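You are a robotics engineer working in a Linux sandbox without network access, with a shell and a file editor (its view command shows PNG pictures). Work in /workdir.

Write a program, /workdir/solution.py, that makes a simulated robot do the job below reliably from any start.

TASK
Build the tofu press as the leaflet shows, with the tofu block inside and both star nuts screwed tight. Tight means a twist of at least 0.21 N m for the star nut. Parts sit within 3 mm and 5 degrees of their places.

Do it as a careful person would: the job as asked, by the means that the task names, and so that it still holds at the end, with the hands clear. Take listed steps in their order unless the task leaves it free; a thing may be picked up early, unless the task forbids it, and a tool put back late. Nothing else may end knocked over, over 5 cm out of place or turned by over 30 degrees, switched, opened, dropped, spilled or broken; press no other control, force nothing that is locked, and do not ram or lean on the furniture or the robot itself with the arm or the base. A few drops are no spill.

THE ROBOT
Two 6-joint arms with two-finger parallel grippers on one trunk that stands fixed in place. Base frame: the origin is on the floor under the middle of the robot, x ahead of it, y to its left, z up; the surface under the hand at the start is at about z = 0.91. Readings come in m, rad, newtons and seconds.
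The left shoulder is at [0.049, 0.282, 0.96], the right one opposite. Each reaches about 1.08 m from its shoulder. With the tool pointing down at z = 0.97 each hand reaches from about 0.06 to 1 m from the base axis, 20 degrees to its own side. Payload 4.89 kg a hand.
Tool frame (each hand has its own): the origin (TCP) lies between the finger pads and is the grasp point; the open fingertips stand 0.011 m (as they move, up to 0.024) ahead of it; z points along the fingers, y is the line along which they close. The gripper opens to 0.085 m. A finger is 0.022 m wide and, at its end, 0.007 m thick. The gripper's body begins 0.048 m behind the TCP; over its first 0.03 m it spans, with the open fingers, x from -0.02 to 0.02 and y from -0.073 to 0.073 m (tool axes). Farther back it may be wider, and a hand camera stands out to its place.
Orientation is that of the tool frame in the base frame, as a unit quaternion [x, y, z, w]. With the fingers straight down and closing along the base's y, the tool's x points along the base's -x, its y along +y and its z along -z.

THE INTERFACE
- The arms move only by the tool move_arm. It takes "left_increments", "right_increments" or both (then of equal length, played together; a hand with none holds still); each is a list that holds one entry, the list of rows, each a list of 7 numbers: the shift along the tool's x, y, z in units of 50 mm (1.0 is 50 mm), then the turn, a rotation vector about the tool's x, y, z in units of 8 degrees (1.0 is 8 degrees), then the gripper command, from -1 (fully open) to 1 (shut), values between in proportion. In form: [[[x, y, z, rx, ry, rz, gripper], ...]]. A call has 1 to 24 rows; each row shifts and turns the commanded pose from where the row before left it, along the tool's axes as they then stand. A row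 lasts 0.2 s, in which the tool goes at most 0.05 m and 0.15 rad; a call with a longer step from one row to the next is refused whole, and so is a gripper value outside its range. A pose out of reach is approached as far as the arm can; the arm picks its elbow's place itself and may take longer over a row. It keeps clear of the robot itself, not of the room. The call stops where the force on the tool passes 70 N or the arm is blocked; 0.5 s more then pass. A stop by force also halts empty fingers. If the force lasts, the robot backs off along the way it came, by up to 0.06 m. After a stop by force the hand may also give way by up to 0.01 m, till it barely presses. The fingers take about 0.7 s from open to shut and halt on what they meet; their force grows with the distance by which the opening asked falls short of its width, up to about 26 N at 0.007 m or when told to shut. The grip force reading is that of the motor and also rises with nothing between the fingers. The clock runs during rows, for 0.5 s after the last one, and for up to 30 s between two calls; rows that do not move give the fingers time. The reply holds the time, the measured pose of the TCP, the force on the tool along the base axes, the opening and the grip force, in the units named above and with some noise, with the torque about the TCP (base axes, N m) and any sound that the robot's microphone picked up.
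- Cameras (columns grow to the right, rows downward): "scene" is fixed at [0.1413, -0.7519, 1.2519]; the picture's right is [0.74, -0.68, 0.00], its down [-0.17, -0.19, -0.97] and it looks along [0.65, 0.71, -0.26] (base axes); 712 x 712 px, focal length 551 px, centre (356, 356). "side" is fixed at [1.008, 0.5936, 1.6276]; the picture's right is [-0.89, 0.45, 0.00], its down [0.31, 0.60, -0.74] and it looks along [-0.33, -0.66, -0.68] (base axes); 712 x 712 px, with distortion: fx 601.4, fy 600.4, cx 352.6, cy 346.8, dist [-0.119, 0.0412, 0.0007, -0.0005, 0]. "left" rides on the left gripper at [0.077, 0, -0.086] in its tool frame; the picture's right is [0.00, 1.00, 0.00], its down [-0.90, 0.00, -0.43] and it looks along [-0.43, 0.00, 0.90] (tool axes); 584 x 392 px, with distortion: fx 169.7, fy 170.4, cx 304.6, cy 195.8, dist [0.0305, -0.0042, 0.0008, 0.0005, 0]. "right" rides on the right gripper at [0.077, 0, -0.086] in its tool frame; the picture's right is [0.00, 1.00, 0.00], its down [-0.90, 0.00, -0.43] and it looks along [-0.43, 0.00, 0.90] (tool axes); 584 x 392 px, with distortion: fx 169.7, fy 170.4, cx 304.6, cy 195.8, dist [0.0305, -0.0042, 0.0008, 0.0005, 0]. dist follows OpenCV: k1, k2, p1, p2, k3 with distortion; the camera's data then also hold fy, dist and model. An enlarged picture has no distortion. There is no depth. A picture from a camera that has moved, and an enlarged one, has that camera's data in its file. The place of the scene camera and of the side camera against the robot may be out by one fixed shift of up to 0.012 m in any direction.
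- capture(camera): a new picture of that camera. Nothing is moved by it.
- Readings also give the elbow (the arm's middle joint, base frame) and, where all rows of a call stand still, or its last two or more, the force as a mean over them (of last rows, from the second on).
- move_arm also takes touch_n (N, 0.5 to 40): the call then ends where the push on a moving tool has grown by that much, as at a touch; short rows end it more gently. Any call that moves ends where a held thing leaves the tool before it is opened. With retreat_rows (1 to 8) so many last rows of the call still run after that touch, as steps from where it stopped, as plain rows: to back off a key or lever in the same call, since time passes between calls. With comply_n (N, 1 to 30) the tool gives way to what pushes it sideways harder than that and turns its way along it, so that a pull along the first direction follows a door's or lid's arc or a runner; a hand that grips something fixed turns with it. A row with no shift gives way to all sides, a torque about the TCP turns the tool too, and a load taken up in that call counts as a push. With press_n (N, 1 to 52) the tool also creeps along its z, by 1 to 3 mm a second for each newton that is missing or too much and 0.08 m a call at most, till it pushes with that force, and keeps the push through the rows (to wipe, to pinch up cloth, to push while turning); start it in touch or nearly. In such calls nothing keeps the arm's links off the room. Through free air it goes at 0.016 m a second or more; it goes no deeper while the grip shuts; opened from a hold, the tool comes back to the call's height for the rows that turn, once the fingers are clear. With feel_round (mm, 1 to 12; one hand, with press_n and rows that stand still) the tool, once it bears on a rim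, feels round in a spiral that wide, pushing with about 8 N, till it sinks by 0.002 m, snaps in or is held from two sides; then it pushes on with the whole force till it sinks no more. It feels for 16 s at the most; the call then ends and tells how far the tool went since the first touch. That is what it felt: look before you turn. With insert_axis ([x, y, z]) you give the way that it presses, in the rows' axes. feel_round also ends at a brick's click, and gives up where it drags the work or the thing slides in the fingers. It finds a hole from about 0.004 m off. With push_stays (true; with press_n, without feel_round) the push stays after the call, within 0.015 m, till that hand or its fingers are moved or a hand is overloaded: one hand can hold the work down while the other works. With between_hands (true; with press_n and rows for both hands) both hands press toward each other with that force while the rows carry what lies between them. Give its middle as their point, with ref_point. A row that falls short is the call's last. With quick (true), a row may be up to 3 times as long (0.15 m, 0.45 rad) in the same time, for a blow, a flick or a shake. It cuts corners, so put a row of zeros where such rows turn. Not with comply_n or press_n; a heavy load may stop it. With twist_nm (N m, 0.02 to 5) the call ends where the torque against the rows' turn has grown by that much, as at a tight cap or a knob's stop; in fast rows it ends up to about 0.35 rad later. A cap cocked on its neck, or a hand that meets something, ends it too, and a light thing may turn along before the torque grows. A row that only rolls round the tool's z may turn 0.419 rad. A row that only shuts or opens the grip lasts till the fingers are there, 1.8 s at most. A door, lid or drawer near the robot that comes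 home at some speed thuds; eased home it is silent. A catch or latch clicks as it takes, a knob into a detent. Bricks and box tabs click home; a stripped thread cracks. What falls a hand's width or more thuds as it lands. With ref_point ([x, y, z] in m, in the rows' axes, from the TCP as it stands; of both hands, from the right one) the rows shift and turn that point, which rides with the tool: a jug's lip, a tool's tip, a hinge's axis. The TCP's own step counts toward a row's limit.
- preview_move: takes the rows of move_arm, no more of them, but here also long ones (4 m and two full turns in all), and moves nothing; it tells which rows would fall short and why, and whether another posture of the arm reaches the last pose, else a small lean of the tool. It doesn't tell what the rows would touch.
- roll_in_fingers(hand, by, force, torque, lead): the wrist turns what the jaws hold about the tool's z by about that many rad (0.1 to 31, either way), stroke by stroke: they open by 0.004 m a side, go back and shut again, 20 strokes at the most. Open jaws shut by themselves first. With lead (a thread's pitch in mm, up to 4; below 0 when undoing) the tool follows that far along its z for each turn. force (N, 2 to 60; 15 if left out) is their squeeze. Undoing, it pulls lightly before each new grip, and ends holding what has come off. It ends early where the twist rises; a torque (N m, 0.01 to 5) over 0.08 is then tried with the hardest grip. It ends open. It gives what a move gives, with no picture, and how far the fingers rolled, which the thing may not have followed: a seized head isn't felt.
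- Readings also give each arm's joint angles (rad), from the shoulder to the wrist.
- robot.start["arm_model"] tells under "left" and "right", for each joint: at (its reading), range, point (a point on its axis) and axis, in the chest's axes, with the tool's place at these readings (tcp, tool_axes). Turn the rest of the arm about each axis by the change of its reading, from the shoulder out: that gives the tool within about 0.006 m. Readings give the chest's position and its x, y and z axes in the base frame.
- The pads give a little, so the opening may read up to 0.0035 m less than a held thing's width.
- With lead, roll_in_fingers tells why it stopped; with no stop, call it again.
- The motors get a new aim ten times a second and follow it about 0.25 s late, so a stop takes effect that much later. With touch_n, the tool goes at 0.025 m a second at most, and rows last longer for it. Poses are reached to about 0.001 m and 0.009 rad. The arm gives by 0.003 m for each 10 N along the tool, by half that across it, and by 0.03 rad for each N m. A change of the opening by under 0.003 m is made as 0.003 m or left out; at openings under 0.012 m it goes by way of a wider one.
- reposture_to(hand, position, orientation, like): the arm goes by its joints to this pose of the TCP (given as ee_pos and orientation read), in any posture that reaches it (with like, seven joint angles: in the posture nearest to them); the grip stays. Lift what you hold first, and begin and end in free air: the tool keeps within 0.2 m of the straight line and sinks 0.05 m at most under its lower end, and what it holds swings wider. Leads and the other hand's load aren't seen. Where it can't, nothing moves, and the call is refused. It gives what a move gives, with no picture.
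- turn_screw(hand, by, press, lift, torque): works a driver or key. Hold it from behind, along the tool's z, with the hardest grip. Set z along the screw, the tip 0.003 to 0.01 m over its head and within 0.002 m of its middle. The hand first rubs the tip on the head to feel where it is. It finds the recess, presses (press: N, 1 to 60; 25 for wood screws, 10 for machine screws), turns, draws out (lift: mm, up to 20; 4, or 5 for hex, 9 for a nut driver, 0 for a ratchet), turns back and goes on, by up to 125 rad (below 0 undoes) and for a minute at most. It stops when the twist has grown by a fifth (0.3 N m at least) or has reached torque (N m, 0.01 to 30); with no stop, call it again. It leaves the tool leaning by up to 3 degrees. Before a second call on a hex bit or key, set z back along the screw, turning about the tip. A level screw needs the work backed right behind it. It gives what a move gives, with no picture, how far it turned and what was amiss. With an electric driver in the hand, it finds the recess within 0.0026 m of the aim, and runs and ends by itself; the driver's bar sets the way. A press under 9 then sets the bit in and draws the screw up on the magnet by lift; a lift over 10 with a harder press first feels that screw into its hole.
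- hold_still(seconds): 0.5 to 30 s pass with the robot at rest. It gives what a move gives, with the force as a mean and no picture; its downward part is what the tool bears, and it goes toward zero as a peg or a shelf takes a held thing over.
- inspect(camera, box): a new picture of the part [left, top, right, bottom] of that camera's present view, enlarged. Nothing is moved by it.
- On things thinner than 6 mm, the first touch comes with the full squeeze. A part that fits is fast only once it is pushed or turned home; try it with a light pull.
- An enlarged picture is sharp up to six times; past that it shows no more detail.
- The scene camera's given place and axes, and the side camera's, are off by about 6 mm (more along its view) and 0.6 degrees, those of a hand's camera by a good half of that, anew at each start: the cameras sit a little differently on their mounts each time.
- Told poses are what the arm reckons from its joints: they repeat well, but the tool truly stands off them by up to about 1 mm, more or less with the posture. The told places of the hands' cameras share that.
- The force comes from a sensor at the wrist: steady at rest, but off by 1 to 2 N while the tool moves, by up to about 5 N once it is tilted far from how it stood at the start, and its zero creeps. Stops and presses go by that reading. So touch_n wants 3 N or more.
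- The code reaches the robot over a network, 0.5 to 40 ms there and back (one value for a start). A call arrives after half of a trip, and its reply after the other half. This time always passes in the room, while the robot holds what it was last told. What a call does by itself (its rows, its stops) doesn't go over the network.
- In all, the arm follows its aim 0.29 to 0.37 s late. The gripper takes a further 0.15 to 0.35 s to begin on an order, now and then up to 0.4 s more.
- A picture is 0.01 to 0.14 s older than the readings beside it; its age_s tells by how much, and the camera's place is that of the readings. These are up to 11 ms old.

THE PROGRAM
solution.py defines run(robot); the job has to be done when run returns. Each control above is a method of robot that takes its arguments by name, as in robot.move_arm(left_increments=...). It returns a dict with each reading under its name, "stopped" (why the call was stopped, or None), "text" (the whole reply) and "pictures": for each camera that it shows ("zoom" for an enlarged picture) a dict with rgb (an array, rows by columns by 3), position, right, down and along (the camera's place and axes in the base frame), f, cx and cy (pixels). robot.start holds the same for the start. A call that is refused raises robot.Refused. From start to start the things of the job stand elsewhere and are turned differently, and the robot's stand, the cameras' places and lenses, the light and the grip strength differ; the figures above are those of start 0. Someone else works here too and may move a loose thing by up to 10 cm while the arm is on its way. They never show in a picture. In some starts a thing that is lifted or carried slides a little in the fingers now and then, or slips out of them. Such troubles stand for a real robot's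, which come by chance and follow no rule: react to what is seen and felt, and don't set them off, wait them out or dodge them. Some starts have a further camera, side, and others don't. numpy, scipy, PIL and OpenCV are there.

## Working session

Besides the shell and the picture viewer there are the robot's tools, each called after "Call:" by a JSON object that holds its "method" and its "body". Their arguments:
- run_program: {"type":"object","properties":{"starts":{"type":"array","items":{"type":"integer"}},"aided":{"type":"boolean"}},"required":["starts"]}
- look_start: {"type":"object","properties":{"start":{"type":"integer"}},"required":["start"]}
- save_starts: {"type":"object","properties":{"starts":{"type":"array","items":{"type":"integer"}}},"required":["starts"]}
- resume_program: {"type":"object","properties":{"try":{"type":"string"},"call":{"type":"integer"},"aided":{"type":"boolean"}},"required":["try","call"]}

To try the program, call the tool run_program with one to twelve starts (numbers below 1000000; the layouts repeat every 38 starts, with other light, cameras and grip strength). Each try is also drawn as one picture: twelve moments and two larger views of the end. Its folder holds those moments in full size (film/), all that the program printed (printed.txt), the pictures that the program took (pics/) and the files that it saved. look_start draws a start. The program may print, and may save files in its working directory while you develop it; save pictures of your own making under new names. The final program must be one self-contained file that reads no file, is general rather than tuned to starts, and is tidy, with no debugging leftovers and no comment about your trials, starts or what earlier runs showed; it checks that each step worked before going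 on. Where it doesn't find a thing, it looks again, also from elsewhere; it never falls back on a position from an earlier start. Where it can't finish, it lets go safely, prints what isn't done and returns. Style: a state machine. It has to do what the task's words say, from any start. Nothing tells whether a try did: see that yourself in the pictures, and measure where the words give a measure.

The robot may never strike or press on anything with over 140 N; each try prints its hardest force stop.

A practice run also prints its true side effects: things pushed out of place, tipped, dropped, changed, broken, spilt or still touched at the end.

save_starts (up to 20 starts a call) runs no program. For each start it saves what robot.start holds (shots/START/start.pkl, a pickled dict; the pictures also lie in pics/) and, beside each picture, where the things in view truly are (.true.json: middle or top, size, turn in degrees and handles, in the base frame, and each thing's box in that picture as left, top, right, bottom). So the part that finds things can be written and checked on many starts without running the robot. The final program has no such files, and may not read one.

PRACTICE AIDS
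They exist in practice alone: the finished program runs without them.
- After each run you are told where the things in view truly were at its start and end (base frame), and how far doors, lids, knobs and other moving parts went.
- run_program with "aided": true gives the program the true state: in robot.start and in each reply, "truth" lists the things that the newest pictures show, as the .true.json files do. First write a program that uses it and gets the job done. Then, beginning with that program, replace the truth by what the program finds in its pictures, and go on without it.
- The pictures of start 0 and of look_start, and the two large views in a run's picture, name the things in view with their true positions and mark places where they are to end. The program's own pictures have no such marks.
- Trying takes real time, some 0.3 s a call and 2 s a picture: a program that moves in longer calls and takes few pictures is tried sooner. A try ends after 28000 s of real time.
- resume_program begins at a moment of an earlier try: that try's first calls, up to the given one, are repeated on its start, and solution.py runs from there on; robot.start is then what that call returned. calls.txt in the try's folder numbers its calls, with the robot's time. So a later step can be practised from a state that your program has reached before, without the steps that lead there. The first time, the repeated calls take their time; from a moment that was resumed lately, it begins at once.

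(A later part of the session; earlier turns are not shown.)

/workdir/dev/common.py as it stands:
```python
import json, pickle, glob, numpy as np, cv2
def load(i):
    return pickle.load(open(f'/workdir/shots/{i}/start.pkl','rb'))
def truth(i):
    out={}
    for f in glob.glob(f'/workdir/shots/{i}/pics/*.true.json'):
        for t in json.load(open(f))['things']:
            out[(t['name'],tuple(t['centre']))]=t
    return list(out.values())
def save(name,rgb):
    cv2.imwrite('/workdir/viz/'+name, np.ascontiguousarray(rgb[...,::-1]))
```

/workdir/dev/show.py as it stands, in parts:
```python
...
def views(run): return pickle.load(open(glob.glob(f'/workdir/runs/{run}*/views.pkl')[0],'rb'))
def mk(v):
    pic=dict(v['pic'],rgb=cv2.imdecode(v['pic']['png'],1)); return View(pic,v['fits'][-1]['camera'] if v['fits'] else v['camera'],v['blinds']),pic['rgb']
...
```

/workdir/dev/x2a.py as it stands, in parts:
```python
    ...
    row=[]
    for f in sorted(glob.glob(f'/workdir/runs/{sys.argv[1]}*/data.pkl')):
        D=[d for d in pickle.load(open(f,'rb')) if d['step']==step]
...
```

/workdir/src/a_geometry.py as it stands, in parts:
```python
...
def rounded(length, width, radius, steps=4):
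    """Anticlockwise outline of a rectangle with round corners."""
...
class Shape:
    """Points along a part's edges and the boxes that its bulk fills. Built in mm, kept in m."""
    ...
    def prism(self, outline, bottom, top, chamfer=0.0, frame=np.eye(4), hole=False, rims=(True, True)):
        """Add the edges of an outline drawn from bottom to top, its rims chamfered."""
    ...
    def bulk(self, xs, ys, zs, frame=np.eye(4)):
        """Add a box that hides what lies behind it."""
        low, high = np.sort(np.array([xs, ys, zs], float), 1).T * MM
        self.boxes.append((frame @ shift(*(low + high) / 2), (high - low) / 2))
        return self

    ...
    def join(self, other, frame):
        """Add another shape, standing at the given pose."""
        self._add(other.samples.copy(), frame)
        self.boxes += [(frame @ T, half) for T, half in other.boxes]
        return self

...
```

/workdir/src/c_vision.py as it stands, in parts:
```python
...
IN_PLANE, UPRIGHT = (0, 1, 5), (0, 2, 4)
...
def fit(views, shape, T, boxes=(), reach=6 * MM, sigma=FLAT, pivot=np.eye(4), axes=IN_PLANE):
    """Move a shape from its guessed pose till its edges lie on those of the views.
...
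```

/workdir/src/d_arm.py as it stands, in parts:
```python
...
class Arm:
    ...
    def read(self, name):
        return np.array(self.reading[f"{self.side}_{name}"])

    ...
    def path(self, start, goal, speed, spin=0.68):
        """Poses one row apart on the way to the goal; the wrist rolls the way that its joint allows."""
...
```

View /workdir/runs/025_start28/film.png

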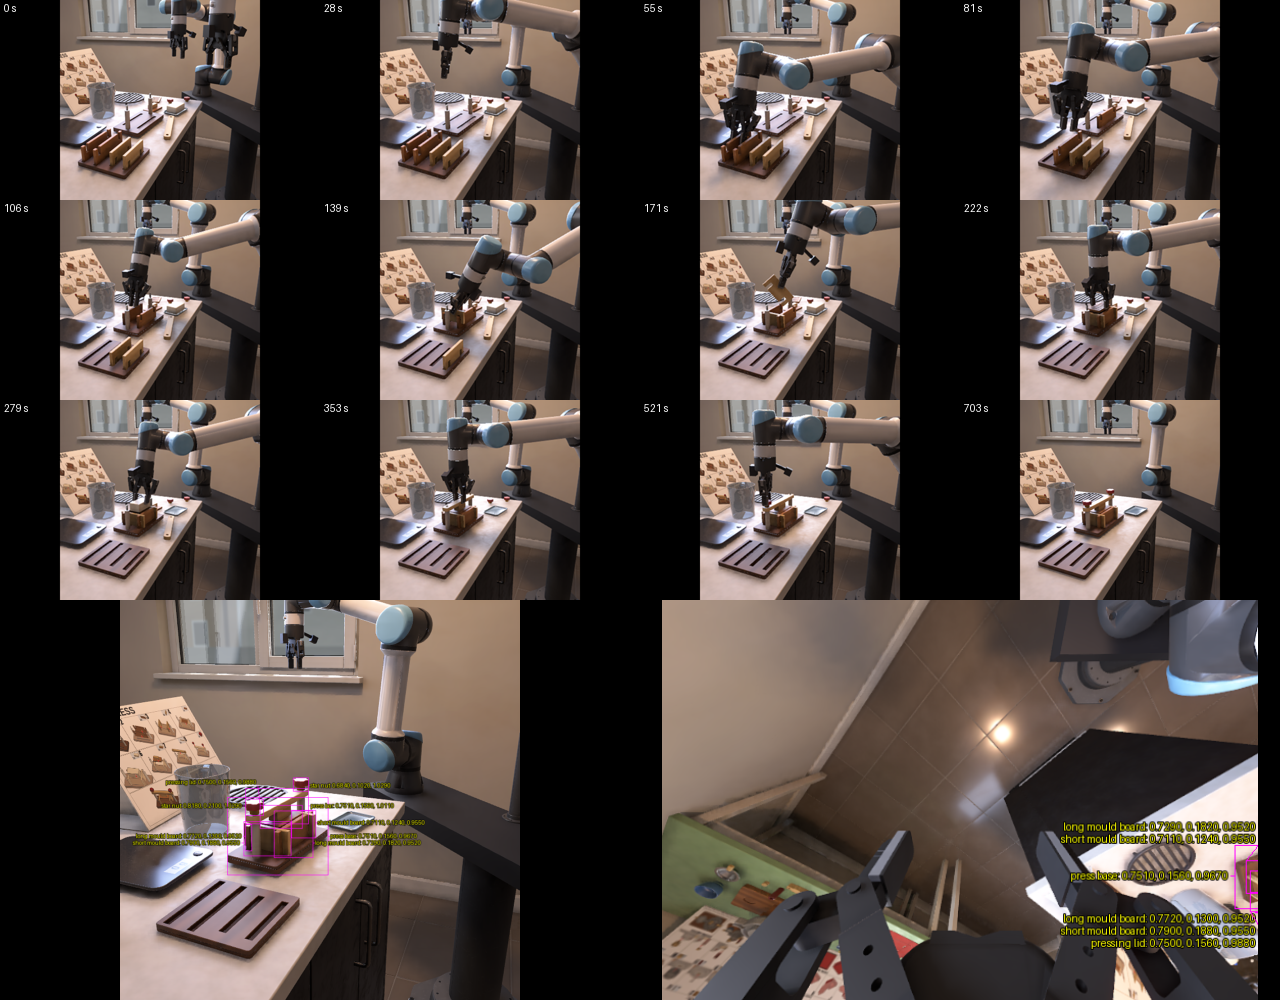

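```bash
cd /workdir && awk '/== PLAN step 4/,0' runs/025_start33/log.txt | grep -v -E "truth|align|watch" | cut -c1-200 | head -150
```

```text
[112] == PLAN step 4 right sim 190.3 real 274 cpu 21
[112]    plan drain grid right cost 4.8 tool [ 0.    0.   23.71] tilt 0 seat [ 0.  0. 20.]
[112] == FETCH step 4 right sim 190.3 real 274 cpu 21
[116]      v41 locate drain grid r12 sup 0.79 seen 1.00 d [ 2.79  0.38  0.   -0.   -0.    0.08] 
[118]      feel False short [-0.03 -0.37  0.29] F [ 0.5 -0.1  0.6] M [0.01 0.07 0.03]
[119]      grip 0.0 gap 0.0549 33.8
[121] == CARRY step 4 right sim 210.6 real 296 cpu 22
[124]      v42+43 observe drain grid r1 sup 0.55 seen 0.92 d [-0.1  -0.92  0.21 -0.14 -0.16  0.03] 
[124]      v42+43 observe drain grid r10 sup 0.68 seen 0.91 d [ 0.81 -1.33  2.   -0.   -0.26 -0.01] 
[124]      part in seat [  0.46  -1.9  142.32   0.09  -0.66   0.02] in hand [ 1.06 -1.33  1.71 -0.   -0.37 -0.01]
[124] == INSERT step 4 right sim 215.9 real 307 cpu 22
[126]      feel False short [ 0.86 -0.45  0.41] F [ 1.  -0.1  0.1] M [0.02 0.15 0.02]
[128]      v44+45 observe drain grid r1 sup 0.81 seen 0.91 d [-1.14 -0.49 -1.33 -0.03  0.08 -0.07] 
[128]      v44+45 observe drain grid r10 sup 0.81 seen 0.90 d [-1.15 -0.49 -1.34 -0.02  0.09 -0.08] 
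[128]      part in seat [-0.63 -0.25 53.43  0.09  0.04 -0.16] in hand [-0.07 -0.49  0.37 -0.02 -0.28 -0.07]
[129]      settle 1 calls, miss [[-0.09, -0.05, -0.44], [-0.11, -0.03, -0.42]]
[130]      feel False short [0.29 0.12 0.23] F [0.4 0.1 0. ] M [-0.01  0.06  0.  ]
[132]      v46+47 observe drain grid r1 sup 0.82 seen 0.89 d [ 0.18 -0.77 -0.85  0.02  0.03  0.  ] 
[132]      v46+47 observe drain grid r10 sup 0.82 seen 0.89 d [ 0.17 -0.77 -0.86  0.01  0.04  0.  ] 
[132]      part in seat [ 0.12 -0.36 48.06 -0.27  0.14 -0.15] in hand [ 0.11 -0.77 -0.49  0.02 -0.25  0.  ]
[133]      grip 61.0 gap 0.0613 0.0
[134] == CHECK step 4 right sim 226.9 real 326 cpu 24
[136]      v48+49 on_check drain grid r1 sup 0.65 seen 0.51 d [ 0.17  0.55 -0.03  0.13 -0.04 -0.05] 
[136]      v48+49 on_check drain grid r10 sup 0.64 seen 0.51 d [ 0.21  0.33  0.04 -0.45 -0.14  0.83] 
[136] == PLAN step 5 right sim 226.9 real 329 cpu 24
[136]    plan tofu right cost 1.8 tool [ 0.   0.  41.8] tilt 0 seat [ 0.  0. 29.]
[136] == FETCH step 5 right sim 226.9 real 329 cpu 25
[138]      v50 locate tofu r12 sup 0.76 seen 1.00 d [ 4.42 -0.36 -0.   -0.   -0.   -0.07] 
[140]      feel False short [0.18 0.24 0.3 ] F [ 0.6 -0.4 -0.1] M [0.05 0.09 0.02]
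[141]      grip 44.5 gap 0.0456 2.8
[143] == CARRY step 5 right sim 238.7 real 341 cpu 25
[146]      v51+52 observe tofu r1 sup 0.30 seen 0.75 d [ 0.04  0.12  0.94  0.02 -0.36 -0.14] 
[146]      v51+52 observe tofu r10 sup 0.31 seen 0.75 d [ 0.14  0.13  1.05 -0.01 -0.62 -0.13] 
[146]      part in seat [ -0.41   0.05 131.4    0.07  -0.73   0.26] in hand [-0.19  0.12  0.24  0.02 -0.47 -0.14]
[146] == INSERT step 5 right sim 243.0 real 348 cpu 25
[148]      feel False short [-0.02 -0.48 -0.29] F [ 0.2 -0.5 -2.1] M [0.07 0.04 0.02]
[150]      v53+54 observe tofu r1 sup 0.33 seen 0.73 d [-0.1   0.56 -0.2   0.12 -0.13  0.03] 
[150]      v53+54 observe tofu r10 sup 0.36 seen 0.74 d [-0.15  1.31 -0.27  0.12 -0.02  0.12] 
[150]      part in seat [-0.43  1.07 43.83  0.12 -0.2  -0.11] in hand [-0.34  1.31 -0.03  0.12 -0.49  0.13]
[151]      settle 1 calls, miss [[-0.53, 0.79, 0.02], [-0.38, 0.65, 0.32]]
[152]      feel False short [ 0.21 -0.04  0.41] F [ 0.7  0.1 -1.3] M [-0.02  0.1   0.02]
[154]      v55+56 observe tofu r1 sup 0.44 seen 0.61 d [-0.38  0.79 -0.89 -0.01  0.33  0.04] 
[154]      v55+56 observe tofu r10 sup 0.40 seen 0.59 d [-6.11  0.09 -6.76  0.05  5.51 -0.4 ] 
[154]      part in seat [-0.68 -0.98 22.23 -0.07  0.64  0.16] in hand [-0.71  0.79 -0.93 -0.01 -0.16  0.04]
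[155]      grip 58.0 gap 0.0585 0.3
[156] == CHECK step 5 right sim 255.7 real 366 cpu 26
[158]      v57+58 on_check tofu r1 sup 0.58 seen 0.63 d [-0.51 -1.12 -0.4  -0.11 -0.08  0.79] 
[158]      v57+58 on_check tofu r10 sup 0.51 seen 0.77 d [-4.09  0.28  6.96  0.02  0.45  0.25] 
[158] == PLAN step 6 right sim 255.7 real 369 cpu 27
[158]    plan lid right cost 0.4 tool [ 0.    0.   39.26] tilt 0 seat [ 0.  0. 62.]
[158] == FETCH step 6 right sim 255.7 real 369 cpu 27
[161]      v59 locate lid r12 sup 0.71 seen 0.96 d [-1.51 -3.04  0.    0.    0.   -0.15] 
[163]      feel False short [ 0.32  0.48 -0.36] F [1.1 0.3 0. ] M [-0.04  0.16  0.02]
[164]      grip 0.0 gap 0.0221 33.8
[166] == CARRY step 6 right sim 269.7 real 381 cpu 27
[169]      v60+61 observe lid r1 sup 0.68 seen 0.75 d [ 0.6   0.94  0.51 -0.04 -0.41 -0.34] 
[169]      v60+61 observe lid r10 sup 0.63 seen 0.75 d [-2.48  0.76  1.52 -0.19  0.06 -0.07] 
[169]      part in seat [ 1.92  0.22 99.33  0.1   0.   -0.52] in hand [ 0.58  0.94  0.76 -0.04 -0.3  -0.34]
[169] == INSERT step 6 right sim 274.7 real 389 cpu 28
[171]      feel False short [ 0.36 -0.11  0.73] F [ 1.1  0.2 -0.5] M [-0.02  0.17  0.01]
[173]      v62+63 observe lid r1 sup 0.69 seen 0.73 d [-0.35  0.75 -0.57 -0.11 -0.03 -0.29] 
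[173]      v62+63 observe lid r10 sup 0.69 seen 0.73 d [-0.36  0.75 -0.58 -0.11 -0.02 -0.29] 
[173]      part in seat [-0.67  0.21 12.11 -0.1   0.23  0.08] in hand [ 0.23  0.75  0.2  -0.11 -0.33 -0.29]
[174]      settle 1 calls, miss [[-0.18, -0.13, -0.27], [-0.38, 0.06, -0.15]]
[175]      feel False short [-0.02 -0.12  0.76] F [ 0.6  0.  -0.2] M [0.   0.09 0.02]
[177]      v64+65 observe lid r1 sup 0.73 seen 0.66 d [ 0.4   1.    0.29 -0.    0.04 -0.19] 
[177]      v64+65 observe lid r10 sup 0.55 seen 0.73 d [ 1.15  0.03  4.09 -0.13  1.1   0.18] 
[177]      part in seat [0.09 0.08 0.59 0.06 0.13 0.29] in hand [ 0.63  1.    0.49 -0.   -0.29 -0.19]
[178]      grip 28.0 gap 0.028 0.0
[179] == CHECK step 6 right sim 286.6 real 405 cpu 29
[181]      v66+67 on_check lid r1 sup 0.74 seen 0.83 d [ 0.26  0.07 -0.02  0.21 -0.29 -0.1 ] 
[181]      v66+67 on_check lid r10 sup 0.74 seen 0.83 d [ 0.29  0.08 -0.    0.27 -0.39 -0.12] 
[181] == PLAN step 7 right sim 286.6 real 408 cpu 29
[181]    plan bar right cost 0.1 tool [-0.   -0.   27.53] tilt 0 seat [ 0.  0. 94.]
[181] == FETCH step 7 right sim 286.6 real 408 cpu 29
[183]      v68 locate bar r12 sup 0.63 seen 1.00 d [ 4.22 -1.07  0.   -0.   -0.   -0.15] 
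[185]      feel False short [ 0.2  -0.44 -0.03] F [ 0.8 -0.9 -0.1] M [0.11 0.12 0.03]
[186]      grip 0.0 gap 0.026 33.9
[188] == CARRY step 7 right sim 297.7 real 421 cpu 29
[191]      v69+70 observe bar r1 sup 0.67 seen 0.72 d [-0.04 -0.86  0.19 -0.07 -0.03 -0.13] 
[191]      v69+70 observe bar r10 sup 0.69 seen 0.72 d [ 0.39 -0.71  1.29 -0.07  0.47 -0.13] 
[191]      part in seat [-0.83 -1.76 66.41 -0.18  0.03 -0.1 ] in hand [ 0.02 -0.86  0.12 -0.07  0.06 -0.13]
[191] == INSERT step 7 right sim 301.5 real 428 cpu 30
[193]      feel False short [0.1  0.25 0.  ] F [ 0.7  0.1 -0.6] M [-0.01  0.1   0.03]
[195]      v71+72 observe bar r1 sup 0.67 seen 0.71 d [-0.23 -0.88  0.3  -0.06  0.1   0.07] 
[195]      v71+72 observe bar r10 sup 0.67 seen 0.71 d [-0.13 -0.9   0.61  0.03  0.05 -0.01] 
[195]      part in seat [ 0.09  0.02 23.53 -0.06  0.11  0.1 ] in hand [-0.2  -0.88  0.42 -0.06  0.16  0.07]
[195]      settle 0 calls, miss [[-0.18, 0.05, -0.24], [0.08, -0.2, 0.17]]
[196]      feel False short [-0.03 -0.02 -0.06] F [ 0.3 -0.2 -0.5] M [0.04 0.05 0.03]
[198]      v73+74 observe bar r1 sup 0.66 seen 0.71 d [ 0.48 -0.61 -0.16  0.04 -0.01  0.01] 
[198]      v73+74 observe bar r10 sup 0.66 seen 0.71 d [ 0.48 -0.61 -0.17  0.05 -0.01  0.01] 
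[198]      part in seat [0.27 0.06 0.04 0.08 0.1  0.03] in hand [ 0.28 -0.61  0.26  0.04  0.16  0.01]
[199]      grip 32.0 gap 0.0319 0.2
[200] == CHECK step 7 right sim 313.3 real 445 cpu 31
[202]      v75+76 on_check bar r1 sup 0.67 seen 0.89 d [ 0.57  0.23  0.36  0.36 -0.01  0.11] 
[202]      v75+76 on_check bar r10 sup 0.68 seen 0.89 d [0.64 0.49 0.48 1.71 0.07 0.09] 
[202] == PLAN step 8 right sim 313.3 real 448 cpu 32
[202]    plan star nut right cost 0.1 tool [-0.    0.   32.77] tilt 0 seat [ 86.   0. 108.]
[202] == FETCH step 8 right sim 313.3 real 449 cpu 33
[205]      v77 locate star nut r12 sup 0.80 seen 1.00 d [ 2.88 -0.32 -0.   -0.   -0.   -0.39] 
[207]      feel False short [-0.23 -0.14  0.33] F [ 0.2 -0.1  0.1] M [0.01 0.04 0.01]
[208]      grip 0.0 gap 0.0297 33.5
[210] == CARRY step 8 right sim 328.0 real 462 cpu 33
[214]      v78+79 observe star nut r1 sup 0.71 seen 0.69 d [ 0.61 -0.06  0.26  0.05 -0.07 -0.01] 
[214]      v78+79 observe star nut r10 sup 0.71 seen 0.69 d [ 0.66  0.07  0.22  0.42 -0.28 -0.03] 
[214]      part in seat [-0.54 -1.54 52.19  0.49  0.05  0.13] in hand [ 0.59 -0.09 -0.17 -0.09  0.01 -0.01]
[214] == SCREW step 8 right sim 334.2 real 472 cpu 33
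[216]      feel False short [0.76 0.04 0.1 ] F [ 0.6  0.  -0.2] M [-0.01  0.1   0.02]
[218]      v80+81 observe star nut r1 sup 0.71 seen 0.69 d [ 0.67 -0.35 -0.46 -0.03 -0.01 -0.03] 
[218]      v80+81 observe star nut r10 sup 0.71 seen 0.68 d [ 0.64 -0.37 -0.47 -0.11  0.03 -0.03] 
[218]      part in seat [ 0.8  -0.76  9.72  0.06 -0.04 -0.44] in hand [ 0.77 -0.17 -0.63 -0.1   0.03 -0.03]
[220]      settle 2 calls, miss [[0.1, 0.13, -0.31], [0.2, 0.04, -0.34]]
[222]    ! roll_in_fingers None {'fingers rolled': 16.581, 'strokes': 6} rF [0.6, 0.6, -0.1] gap 0.0448
[223]    ! roll_in_fingers the twist at the wrist rose to the torque asked for {'fingers rolled': 13.84, 'strokes': 7} rF [0.6, 0.8, 1.0] gap 0.0448
[223] == TIGHTEN step 8 right sim 479.8 real 718 cpu 34
[224]      grip 0.0 gap 0.03 34.0
[229]      grip 44.0 gap 0.0437 0.1
[230] == CHECK step 8 right sim 489.7 real 738 cpu 34
[232]      v82+83 on_check star nut r3 sup 0.73 seen 1.00 d [ 0.45 -0.09 -0.   -0.    0.    6.83] 
[232]      v82+83 on_check star nut r3 sup 0.73 seen 1.00 d [  0.41  -0.24  -0.    -0.     0.   -12.92] 
[232]      v82+83 on_check star nut r3 sup 0.28 seen 1.00 d [ 1.71 -2.87 -0.    0.    0.    3.25] 
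[232]      v82+83 on_check star nut r1 sup 0.74 seen 1.00 d [-0.07 -0.07 -0.19 -0.07  0.05  0.02] 
[232]      v82+83 on_check star nut r10 sup 0.75 seen 1.00 d [-0.14 -0.12 -0.2  -0.22  0.2   0.08] 
[232] == PLAN step 9 right sim 489.7 real 740 cpu 35
[232]    plan star nut right cost 0.1 tool [-0.   -0.   32.77] tilt 0 seat [-86.   0. 108.]
[232] == FETCH step 9 right sim 489.7 real 741 cpu 36
[234]      v84 locate star nut r12 sup 0.78 seen 1.00 d [ 1.6   2.1  -0.   -0.   -0.   -0.53] 
[236]      feel False short [-0.19 -0.02  1.03] F [0.  0.1 0.7] M [-0.01  0.01  0.02]
[237]      grip 0.0 gap 0.0297 34.2
[239] == CARRY step 9 right sim 503.4 real 756 cpu 36
[242]      v85+86 observe star nut r1 sup 0.65 seen 0.70 d [ 0.51  0.    0.01 -0.05 -0.1  -0.01] 
[242]      v85+86 observe star nut r10 sup 0.65 seen 0.70 d [ 0.57 -0.09  0.08 -0.43 -0.33 -0.01] 
[242]      part in seat [ 0.63 -0.27 51.78 -0.36 -0.12 -0.07] in hand [ 0.58 -0.12 -1.02 -0.13 -0.15 -0.01]
[242] == SCREW step 9 right sim 508.2 real 766 cpu 37
[244]      feel False short [ 0.7  -0.1  -0.33] F [0.4 0.  0.2] M [-0.01  0.08  0.02]
[246]      v87+88 observe star nut r1 sup 0.63 seen 0.70 d [ 0.52  0.36 -0.19  0.14  0.03  0.03] 
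[246]      v87+88 observe star nut r10 sup 0.64 seen 0.70 d [ 0.36  0.55 -0.27  0.8   0.44  0.03] 
[246]      part in seat [ 0.65  0.02  8.98 -0.23  0.04 -0.01] in hand [ 0.72  0.02 -1.21 -0.03 -0.07  0.03]
[248]      settle 2 calls, miss [[-0.31, -0.19, -0.09], [-0.28, -0.09, -0.08]]
[250]    ! roll_in_fingers None {'fingers rolled': 16.581, 'strokes': 6} rF [0.1, 0.4, 0.1] gap 0.0448
[251]    ! roll_in_fingers the twist at the wrist rose to the torque asked for {'fingers rolled': 13.84, 'strokes': 7} rF [-0.3, 0.0, 1.2] gap 0.0448
[251] == TIGHTEN step 9 right sim 655.3 real 989 cpu 37
[252]      grip 0.0 gap 0.0297 34.0
[256]      grip 43.7 gap 0.0437 0.1
[257] == CHECK step 9 right sim 664.6 real 1007 cpu 37
[259]      v89+90 on_check star nut r3 sup 0.67 seen 1.00 d [ 0.1   0.02 -0.   -0.   -0.   11.37] 
[259]      v89+90 on_check star nut r3 sup 0.68 seen 1.00 d [ 0.07  0.02 -0.   -0.    0.   -7.95] 
[259]      v89+90 on_check star nut r3 sup 0.42 seen 1.00 d [ -0.36  -0.58  -0.     0.     0.   -22.36] 
[259]      v89+90 on_check star nut r1 sup 0.73 seen 1.00 d [ 0.06 -0.08 -0.31 -0.16 -0.04 -0.22] 
[259]      v89+90 on_check star nut r10 sup 0.73 seen 1.00 d [ 0.09 -0.17 -0.3  -0.43 -0.13 -0.4 ] 
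```

```bash
cd /workdir && tail -12 runs/025_start22/log.txt | cut -c1-220; tail -4 runs/025_start22/calls.txt; grep -E "tofu" runs/025_start28/log.txt | grep -v truth | cut -c1-150; python - <<'E'
import json,glob
for t in json.load(open('/workdir/shots/0/pics/000_scene.true.json')):
    if 'tofu' in t['name']: print(t)
E
python dev/show.py 025_start33 50 51 52 53 54 55 56 57 58
```

```text
[84] == FETCH step 3 right sim 140.4 real 207 cpu 18
[87]      v32 locate rack r12 sup 0.64 seen 0.84 d [ 0.33  0.18  0.    0.   -0.    0.01] 
[87]      v32 locate short board r3 sup 0.69 seen 1.00 d [ 0.02 -0.28  0.   -0.   -0.    0.02] 
[89]      feel False short [-0.52  0.63 -0.21] F [ 0.1 -0.3  0.6] M [-0.01  0.01  0.05]
[90]      grip 0.0 gap 0.01 36.1
[92] == CARRY step 3 right sim 159.5 real 228 cpu 19
[93]    ! move_arm stopped in row 7 (right hand): the held thing left the tool; the commanded pose is now the measured one {'heard': 'thud'} rF [0.4, -0.3, -0.5] gap 0.0
[93] PRINT carry: stopped in row 7 (right hand): the held thing left the tool; the commanded pose is now the measured one
[93] == RECOVER step 3 right sim 161.3 real 231 cpu 19
[93] == GIVE_UP step 3 right sim 161.3 real 231 cpu 19
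[93] PRINT Not done: short board, drain grid, tofu, lid, bar, star nut, star nut
[93] end real 231 cpu 19
90 156.5 s move_arm
91 158.1 s move_arm
92 159.5 s move_arm
93 161.3 s move_arm
[3]      v0 scan tofu r6 sup 0.83 seen 1.00 d [ 1.54  0.73 -0.    0.   -0.   -0.49] [0.547, 0.083, 0.915]
[3]      v0 scan tofu r6 sup 0.45 seen 1.00 d [ 0.88 -0.24  0.    0.    0.   -1.99] [0.389, -0.01, 0.915]
[3]      v0 scan tofu r6 sup 0.47 seen 1.00 d [ 0.79 -1.81  0.    0.    0.   -2.01] [0.389, -0.032, 0.915]
[132]    plan tofu left cost 1.8 tool [ 0.   0.  41.8] tilt 0 seat [ 0.  0. 29.]
[134]      v50 locate tofu r12 sup 0.77 seen 1.00 d [-2.31 -1.95 -0.    0.   -0.    0.51] 
[142]      v51+52 observe tofu r1 sup 0.24 seen 0.79 d [ 0.41  0.25  0.14  0.11 -0.65 -0.09] 
[142]      v51+52 observe tofu r10 sup 0.35 seen 0.80 d [ 0.73 -2.6   0.61 -0.09 -1.07  0.15] 
[146]      v53+54 observe tofu r1 sup 0.36 seen 0.78 d [ 0.14  0.07 -0.23  0.02 -0.33  0.09] 
[146]      v53+54 observe tofu r10 sup 0.50 seen 0.78 d [ 5.58  0.17  1.87 -0.03  0.96 -0.16] 
[149]      v55+56 observe tofu r1 sup 0.45 seen 0.78 d [ 0.53  0.27  0.72 -0.02 -0.02 -0.11] 
[149]      v55+56 observe tofu r10 sup 0.41 seen 0.78 d [ 4.54  0.92  1.71 -0.02 -0.87 -0.31] 
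[153]      v57+58 observe tofu r1 sup 0.29 seen 0.77 d [-0.38 -0.81  0.06 -0.03  0.21 -0.32] 
[153]      v57+58 observe tofu r10 sup 0.37 seen 0.64 d [ 0.97 -1.05 -1.58 -0.04  5.02 -0.11] 
[157]      v59+60 observe tofu r1 sup 0.32 seen 0.78 d [-0.9  -0.09  0.4  -0.12  0.35 -0.05] 
[157]      v59+60 observe tofu r10 sup 0.44 seen 0.78 d [-3.17 -0.24  0.04  0.06  1.81  0.15] 
[160]      v61+62 observe tofu r1 sup 0.44 seen 0.78 d [-0.63 -0.68 -0.5   0.06  0.55 -0.03] 
[160]      v61+62 observe tofu r10 sup 0.46 seen 0.78 d [-3.51 -2.06 -1.24 -0.21  0.24  0.04] 
[163]      v63+64 observe tofu r1 sup 0.30 seen 0.78 d [-0.54 -0.35 -0.7  -0.08  0.15  0.07] 
[163]      v63+64 observe tofu r10 sup 0.42 seen 0.66 d [-8.11  0.53 -4.43 -0.02  7.3   0.  ] 
[167]      v65+66 observe tofu r1 sup 0.31 seen 0.78 d [ 1.16  0.08  0.91 -0.02 -0.1   0.06] 
[167]      v65+66 observe tofu r10 sup 0.62 seen 0.76 d [ 2.99 -2.44  3.33  0.07 -0.32 -0.23] 
[170]      v67+68 observe tofu r1 sup 0.38 seen 0.78 d [-1.2  -0.06 -0.6   0.07 -0.17 -0.14] 
[170]      v67+68 observe tofu r10 sup 0.51 seen 0.77 d [ 3.01 -0.52  1.58 -0.03  0.06 -0.46] 
[173]      v69+70 observe tofu r1 sup 0.47 seen 0.77 d [ 0.68 -0.13 -0.17 -0.06 -0.18 -0.18] 
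[173]      v69+70 observe tofu r10 sup 0.47 seen 0.77 d [ 0.78 -1.16 -0.85 -0.07 -0.62 -0.19] 
[176]      v71+72 observe tofu r1 sup 0.29 seen 0.51 d [-0.29  0.39  0.2   0.08  0.28  0.14] 
[176]      v71+72 observe tofu r10 sup 0.50 seen 0.51 d [ 0.17  0.24  3.76  0.    2.01 -0.02] 
[180]      v73+74 observe tofu r1 sup 0.29 seen 0.75 d [-0.19 -0.26 -0.2   0.   -0.01  0.13] 
[180]      v73+74 observe tofu r10 sup 0.45 seen 0.75 d [-2.11 -0.22 -2.9  -0.09  3.7  -0.02] 
[183]      v75+76 observe tofu r1 sup 0.37 seen 0.76 d [ 0.34  0.04 -0.41  0.02 -0.29 -0.23] 
[183]      v75+76 observe tofu r10 sup 0.52 seen 0.76 d [-3.64 -1.62 -2.96  0.21  0.24 -0.33] 
[186]      v77+78 observe tofu r1 sup 0.46 seen 0.76 d [ 0.35 -1.06  0.05  0.17 -0.03 -0.14] 
[186]      v77+78 observe tofu r10 sup 0.48 seen 0.76 d [ 2.11 -0.88  0.96 -0.01  0.27  0.03] 
[189]      v79+80 observe tofu r1 sup 0.48 seen 0.50 d [-0.16 -0.54 -0.2   0.08  0.11  0.03] 
[189]      v79+80 observe tofu r10 sup 0.47 seen 0.56 d [-0.93  0.67  6.31  0.02  7.07 -0.13] 
[193]      v81+82 on_check tofu r1 sup 0.63 seen 0.56 d [0.25 1.03 0.09 0.25 0.94 0.52] 
[193]      v81+82 on_check tofu r10 sup 0.76 seen 0.56 d [-2.24  0.58 -0.49 -0.13  0.23  0.83] Traceback (most recent call last):
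  File "<stdin>", line 3, in <module>
TypeError: string indices must be integers, not 'str'
```

View /workdir/viz/m.png

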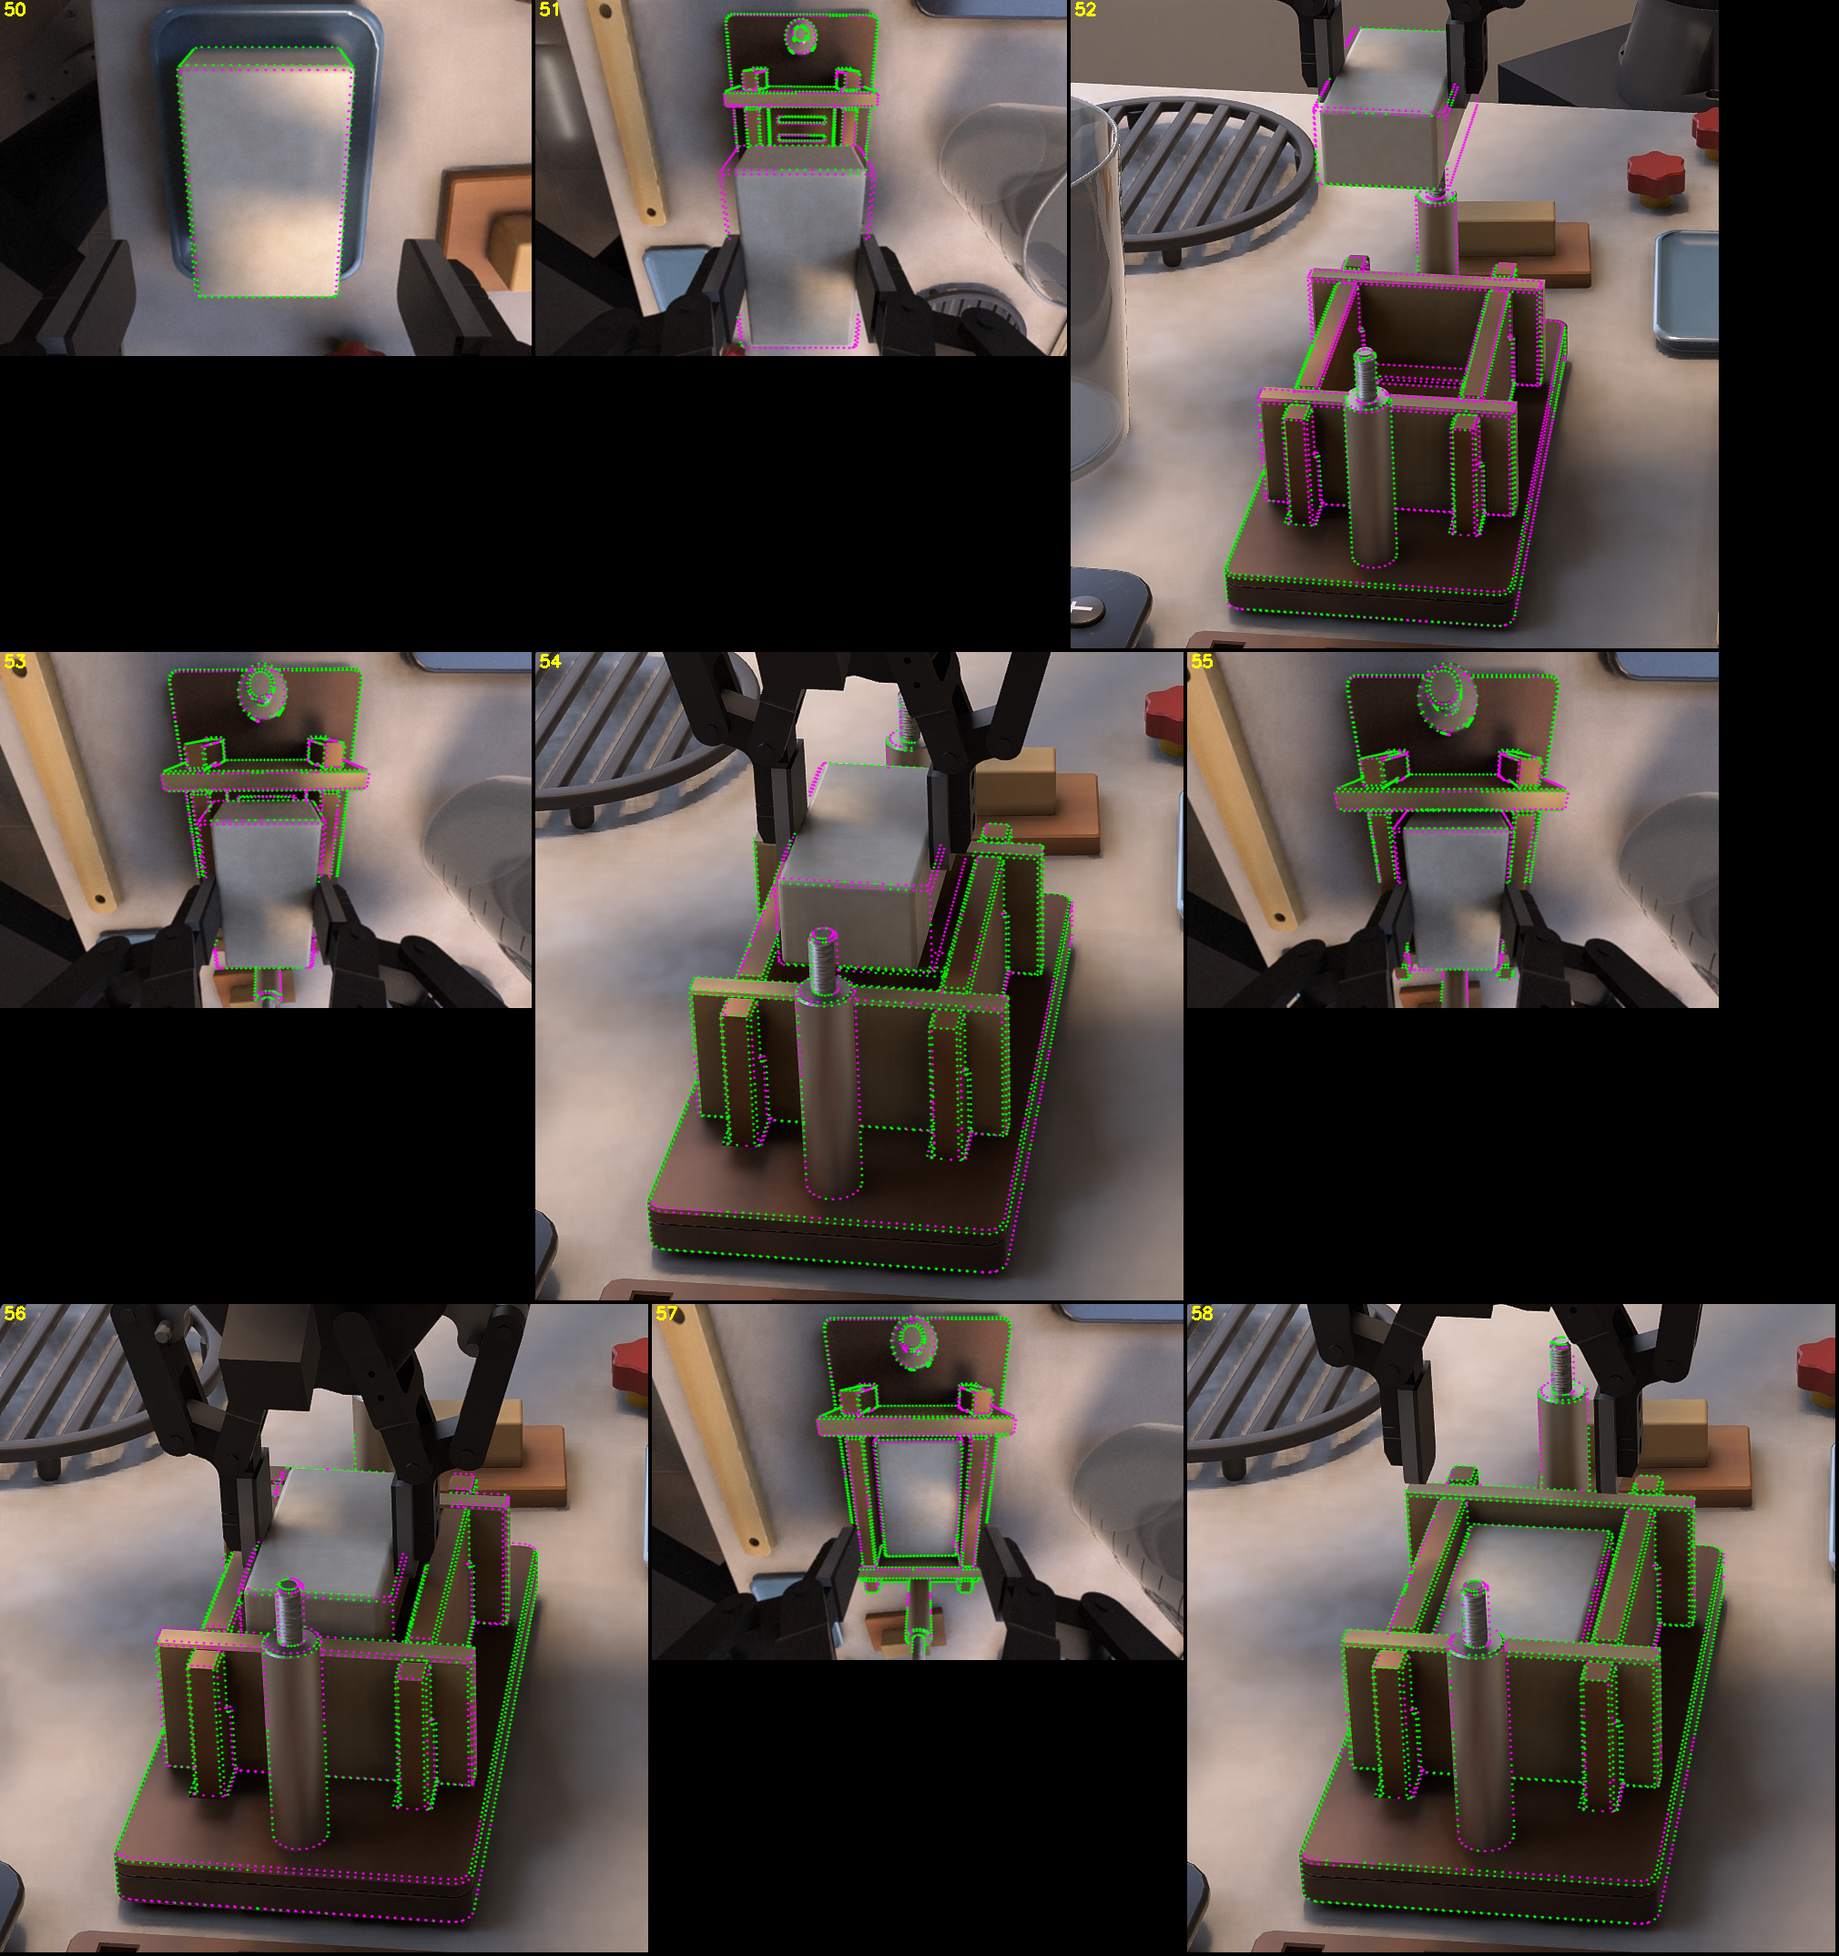

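```bash
cd /workdir && python - <<'E'
import json
d=json.load(open('/workdir/shots/0/pics/000_scene.true.json'))
for t in (d if isinstance(d,list) else [v for v in d.values() if isinstance(v,list)][0]):
    if 'tofu' in t['name']: print(t)
E
cat > dev/t1.py <<'E'
import sys; sys.path[:0]=['/workdir/src','/workdir/dev']
from show import *
def sh(l,w,h): return Shape().prism(rounded(l,w,2,2),0,h,1.2).bulk((1-l/2,l/2-1),(1-w/2,w/2-1),(1,h-1))
for run,ns in(('025_start33',(53,54)),('025_start33',(51,52)),('025_start28',(53,54)),('025_start9',(-2,-1))):
    V=views(run); vs=[mk(V[n])[0] for n in ns]; f=[f for f in V[ns[0]]['fits'] if f['name']=='tofu'][0]
    S=np.r_[[2*MM]*3,[.5*DEG]*3]; out=[]
    for l,w,h in [(84,w,33) for w in(44.5,45.5,46.5,47.5)]+[(l,45.6,33) for l in(83,85,86,87)]+[(84,45.6,h) for h in(32,34,35,36)]:
        r=fit(vs,sh(l,w,h),f['T'],f['boxes'],2*MM,S,f['pivot'],UPRIGHT); out.append(f'{l},{w},{h}:{r.support:.2f}')
    print(run,*out)
E
python dev/t1.py
cat > dev/sumlog.py <<'E'
"""sumlog.py RUN : one line per step."""
import sys,glob,re
for d in sorted(glob.glob(f'/workdir/runs/{sys.argv[1]}*')):
    L=open(d+'/log.txt').read().splitlines(); steps={}; step=0; st=None
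    for l in L:
        m=re.search(r'== (\w+) step (\d+) (\w+) sim ([\d.]+)',l)
        if m: st,step=m[1],int(m[2]); s=steps.setdefault(step,dict(t=float(m[4]),ev=[],n=0,al=[],held=[],hand=None,chk=0,w=[])); s['arm']=m[3][0]
        if m and st in('PULL',): s['ev'].append(st)
        if not steps: continue
        s=steps[step]; sup=re.search(r'sup ([\d.]+)',l)
        if 'settle' in l: s['n']+=1
        if ' align ' in l and 'r25' not in l: s['al'].append(float(sup[1]))
        if ' watch ' in l: s['w'].append(float(sup[1]))
        if ' observe ' in l: s['held'].append(float(sup[1]))
        if ' on_check ' in l: s['chk']=max(s['chk'],float(sup[1]))
        if 'in hand' in l: s['hand']=[float(v) for v in re.findall(r'-?[\d.]+',l.split('in hand')[1])]
        if 'PRINT' in l: s['ev'].append(l.replace('PRINT ','').replace('the commanded pose is now the measured one','')[:110])
    out=[]
    for k,s in steps.items():
        if k>9: out.append(' '.join(s['ev'])); continue
        held=[max(s['held'][i:i+2]) for i in range(0,len(s['held']),2)]
        slid=f" hand({s['hand'][0]:.0f},{s['hand'][2]:.0f},{s['hand'][4]:.0f}°)" if s['hand'] and max(abs(s['hand'][0]),abs(s['hand'][2]),abs(s['hand'][4])*1.5)>2 else ''
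        low=''.join(f" {n}{min(v):.2f}" for n,v,t in(('al',s['al'],.55),('w',s['w'],.55),('held',held,.55),('chk',[s['chk']],.55)) if v and min(v)<t)
        out.append(f"{k}{s['arm']}"+(f" x{s['n']}" if s['n']!=1 else '')+slid+low+''.join(' {'+e+'}' for e in s['ev']))
    print(d.split('/')[-1],' | '.join(out),L[-1].split(']')[1])
E
python dev/sumlog.py 025
```

```text
{'name': 'tofu block', 'centre': [0.534, -0.16, 0.931], 'size': [0.084, 0.052, 0.033], 'yaw': -112.0, 'tilt': 0, 'foot_top_z': [0.915, 0.948], 'box': [250, 426, 301, 476]}
{'name': 'tofu dish', 'centre': [0.534, -0.16, 0.915], 'size': [0.112, 0.08, 0.01], 'yaw': -112.0, 'tilt': 0, 'foot_top_z': [0.91, 0.92], 'box': [241, 445, 313, 484]}
025_start33 84,44.5,33:0.68 84,45.5,33:0.62 84,46.5,33:0.54 84,47.5,33:0.53 83,45.6,33:0.64 85,45.6,33:0.60 86,45.6,33:0.52 87,45.6,33:0.50 84,45.6,32:0.68 84,45.6,34:0.57 84,45.6,35:0.53 84,45.6,36:0.51
025_start33 84,44.5,33:0.63 84,45.5,33:0.58 84,46.5,33:0.49 84,47.5,33:0.47 83,45.6,33:0.58 85,45.6,33:0.49 86,45.6,33:0.47 87,45.6,33:0.46 84,45.6,32:0.53 84,45.6,34:0.50 84,45.6,35:0.45 84,45.6,36:0.43
025_start28 84,44.5,33:0.70 84,45.5,33:0.76 84,46.5,33:0.68 84,47.5,33:0.56 83,45.6,33:0.75 85,45.6,33:0.72 86,45.6,33:0.69 87,45.6,33:0.68 84,45.6,32:0.73 84,45.6,34:0.67 84,45.6,35:0.60 84,45.6,36:0.53
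025_start9 84,44.5,33:0.62 84,45.5,33:0.57 84,46.5,33:0.51 84,47.5,33:0.44 83,45.6,33:0.64 85,45.6,33:0.56 86,45.6,33:0.56 87,45.6,33:0.50 84,45.6,32:0.59 84,45.6,34:0.47 84,45.6,35:0.45 84,45.6,36:0.45
025_start22 0r | 1r | 2r | 3r x0 chk0.00 {[93] carry: stopped in row 7 (right hand): the held thing left the tool; } {[93] Not done: short board, drain grid, tofu, lid, bar, star nut, star nut}  end real 231 cpu 19
025_start28 0l | 1l | 2l | 3l | 4l | 5l x4 hand(-3,0,20°) held0.35 | 6l | 7l | 8l | 9l | [295] The press is built.  end real 1074 cpu 44
025_start33 0r | 1r | 2r | 3r | 4r | 5r held0.31 | 6r | 7r | 8r | 9r w0.53 | [260] The press is built.  end real 1013 cpu 39
025_start9 0r | 1r | 2r | 3l | 4l | 5l x0 held0.29 chk0.00 {[147] carry: the tofu is not in the fingers} {[147] Not done: tofu, lid, bar, star nut, star nut}  end real 365 cpu 26
```

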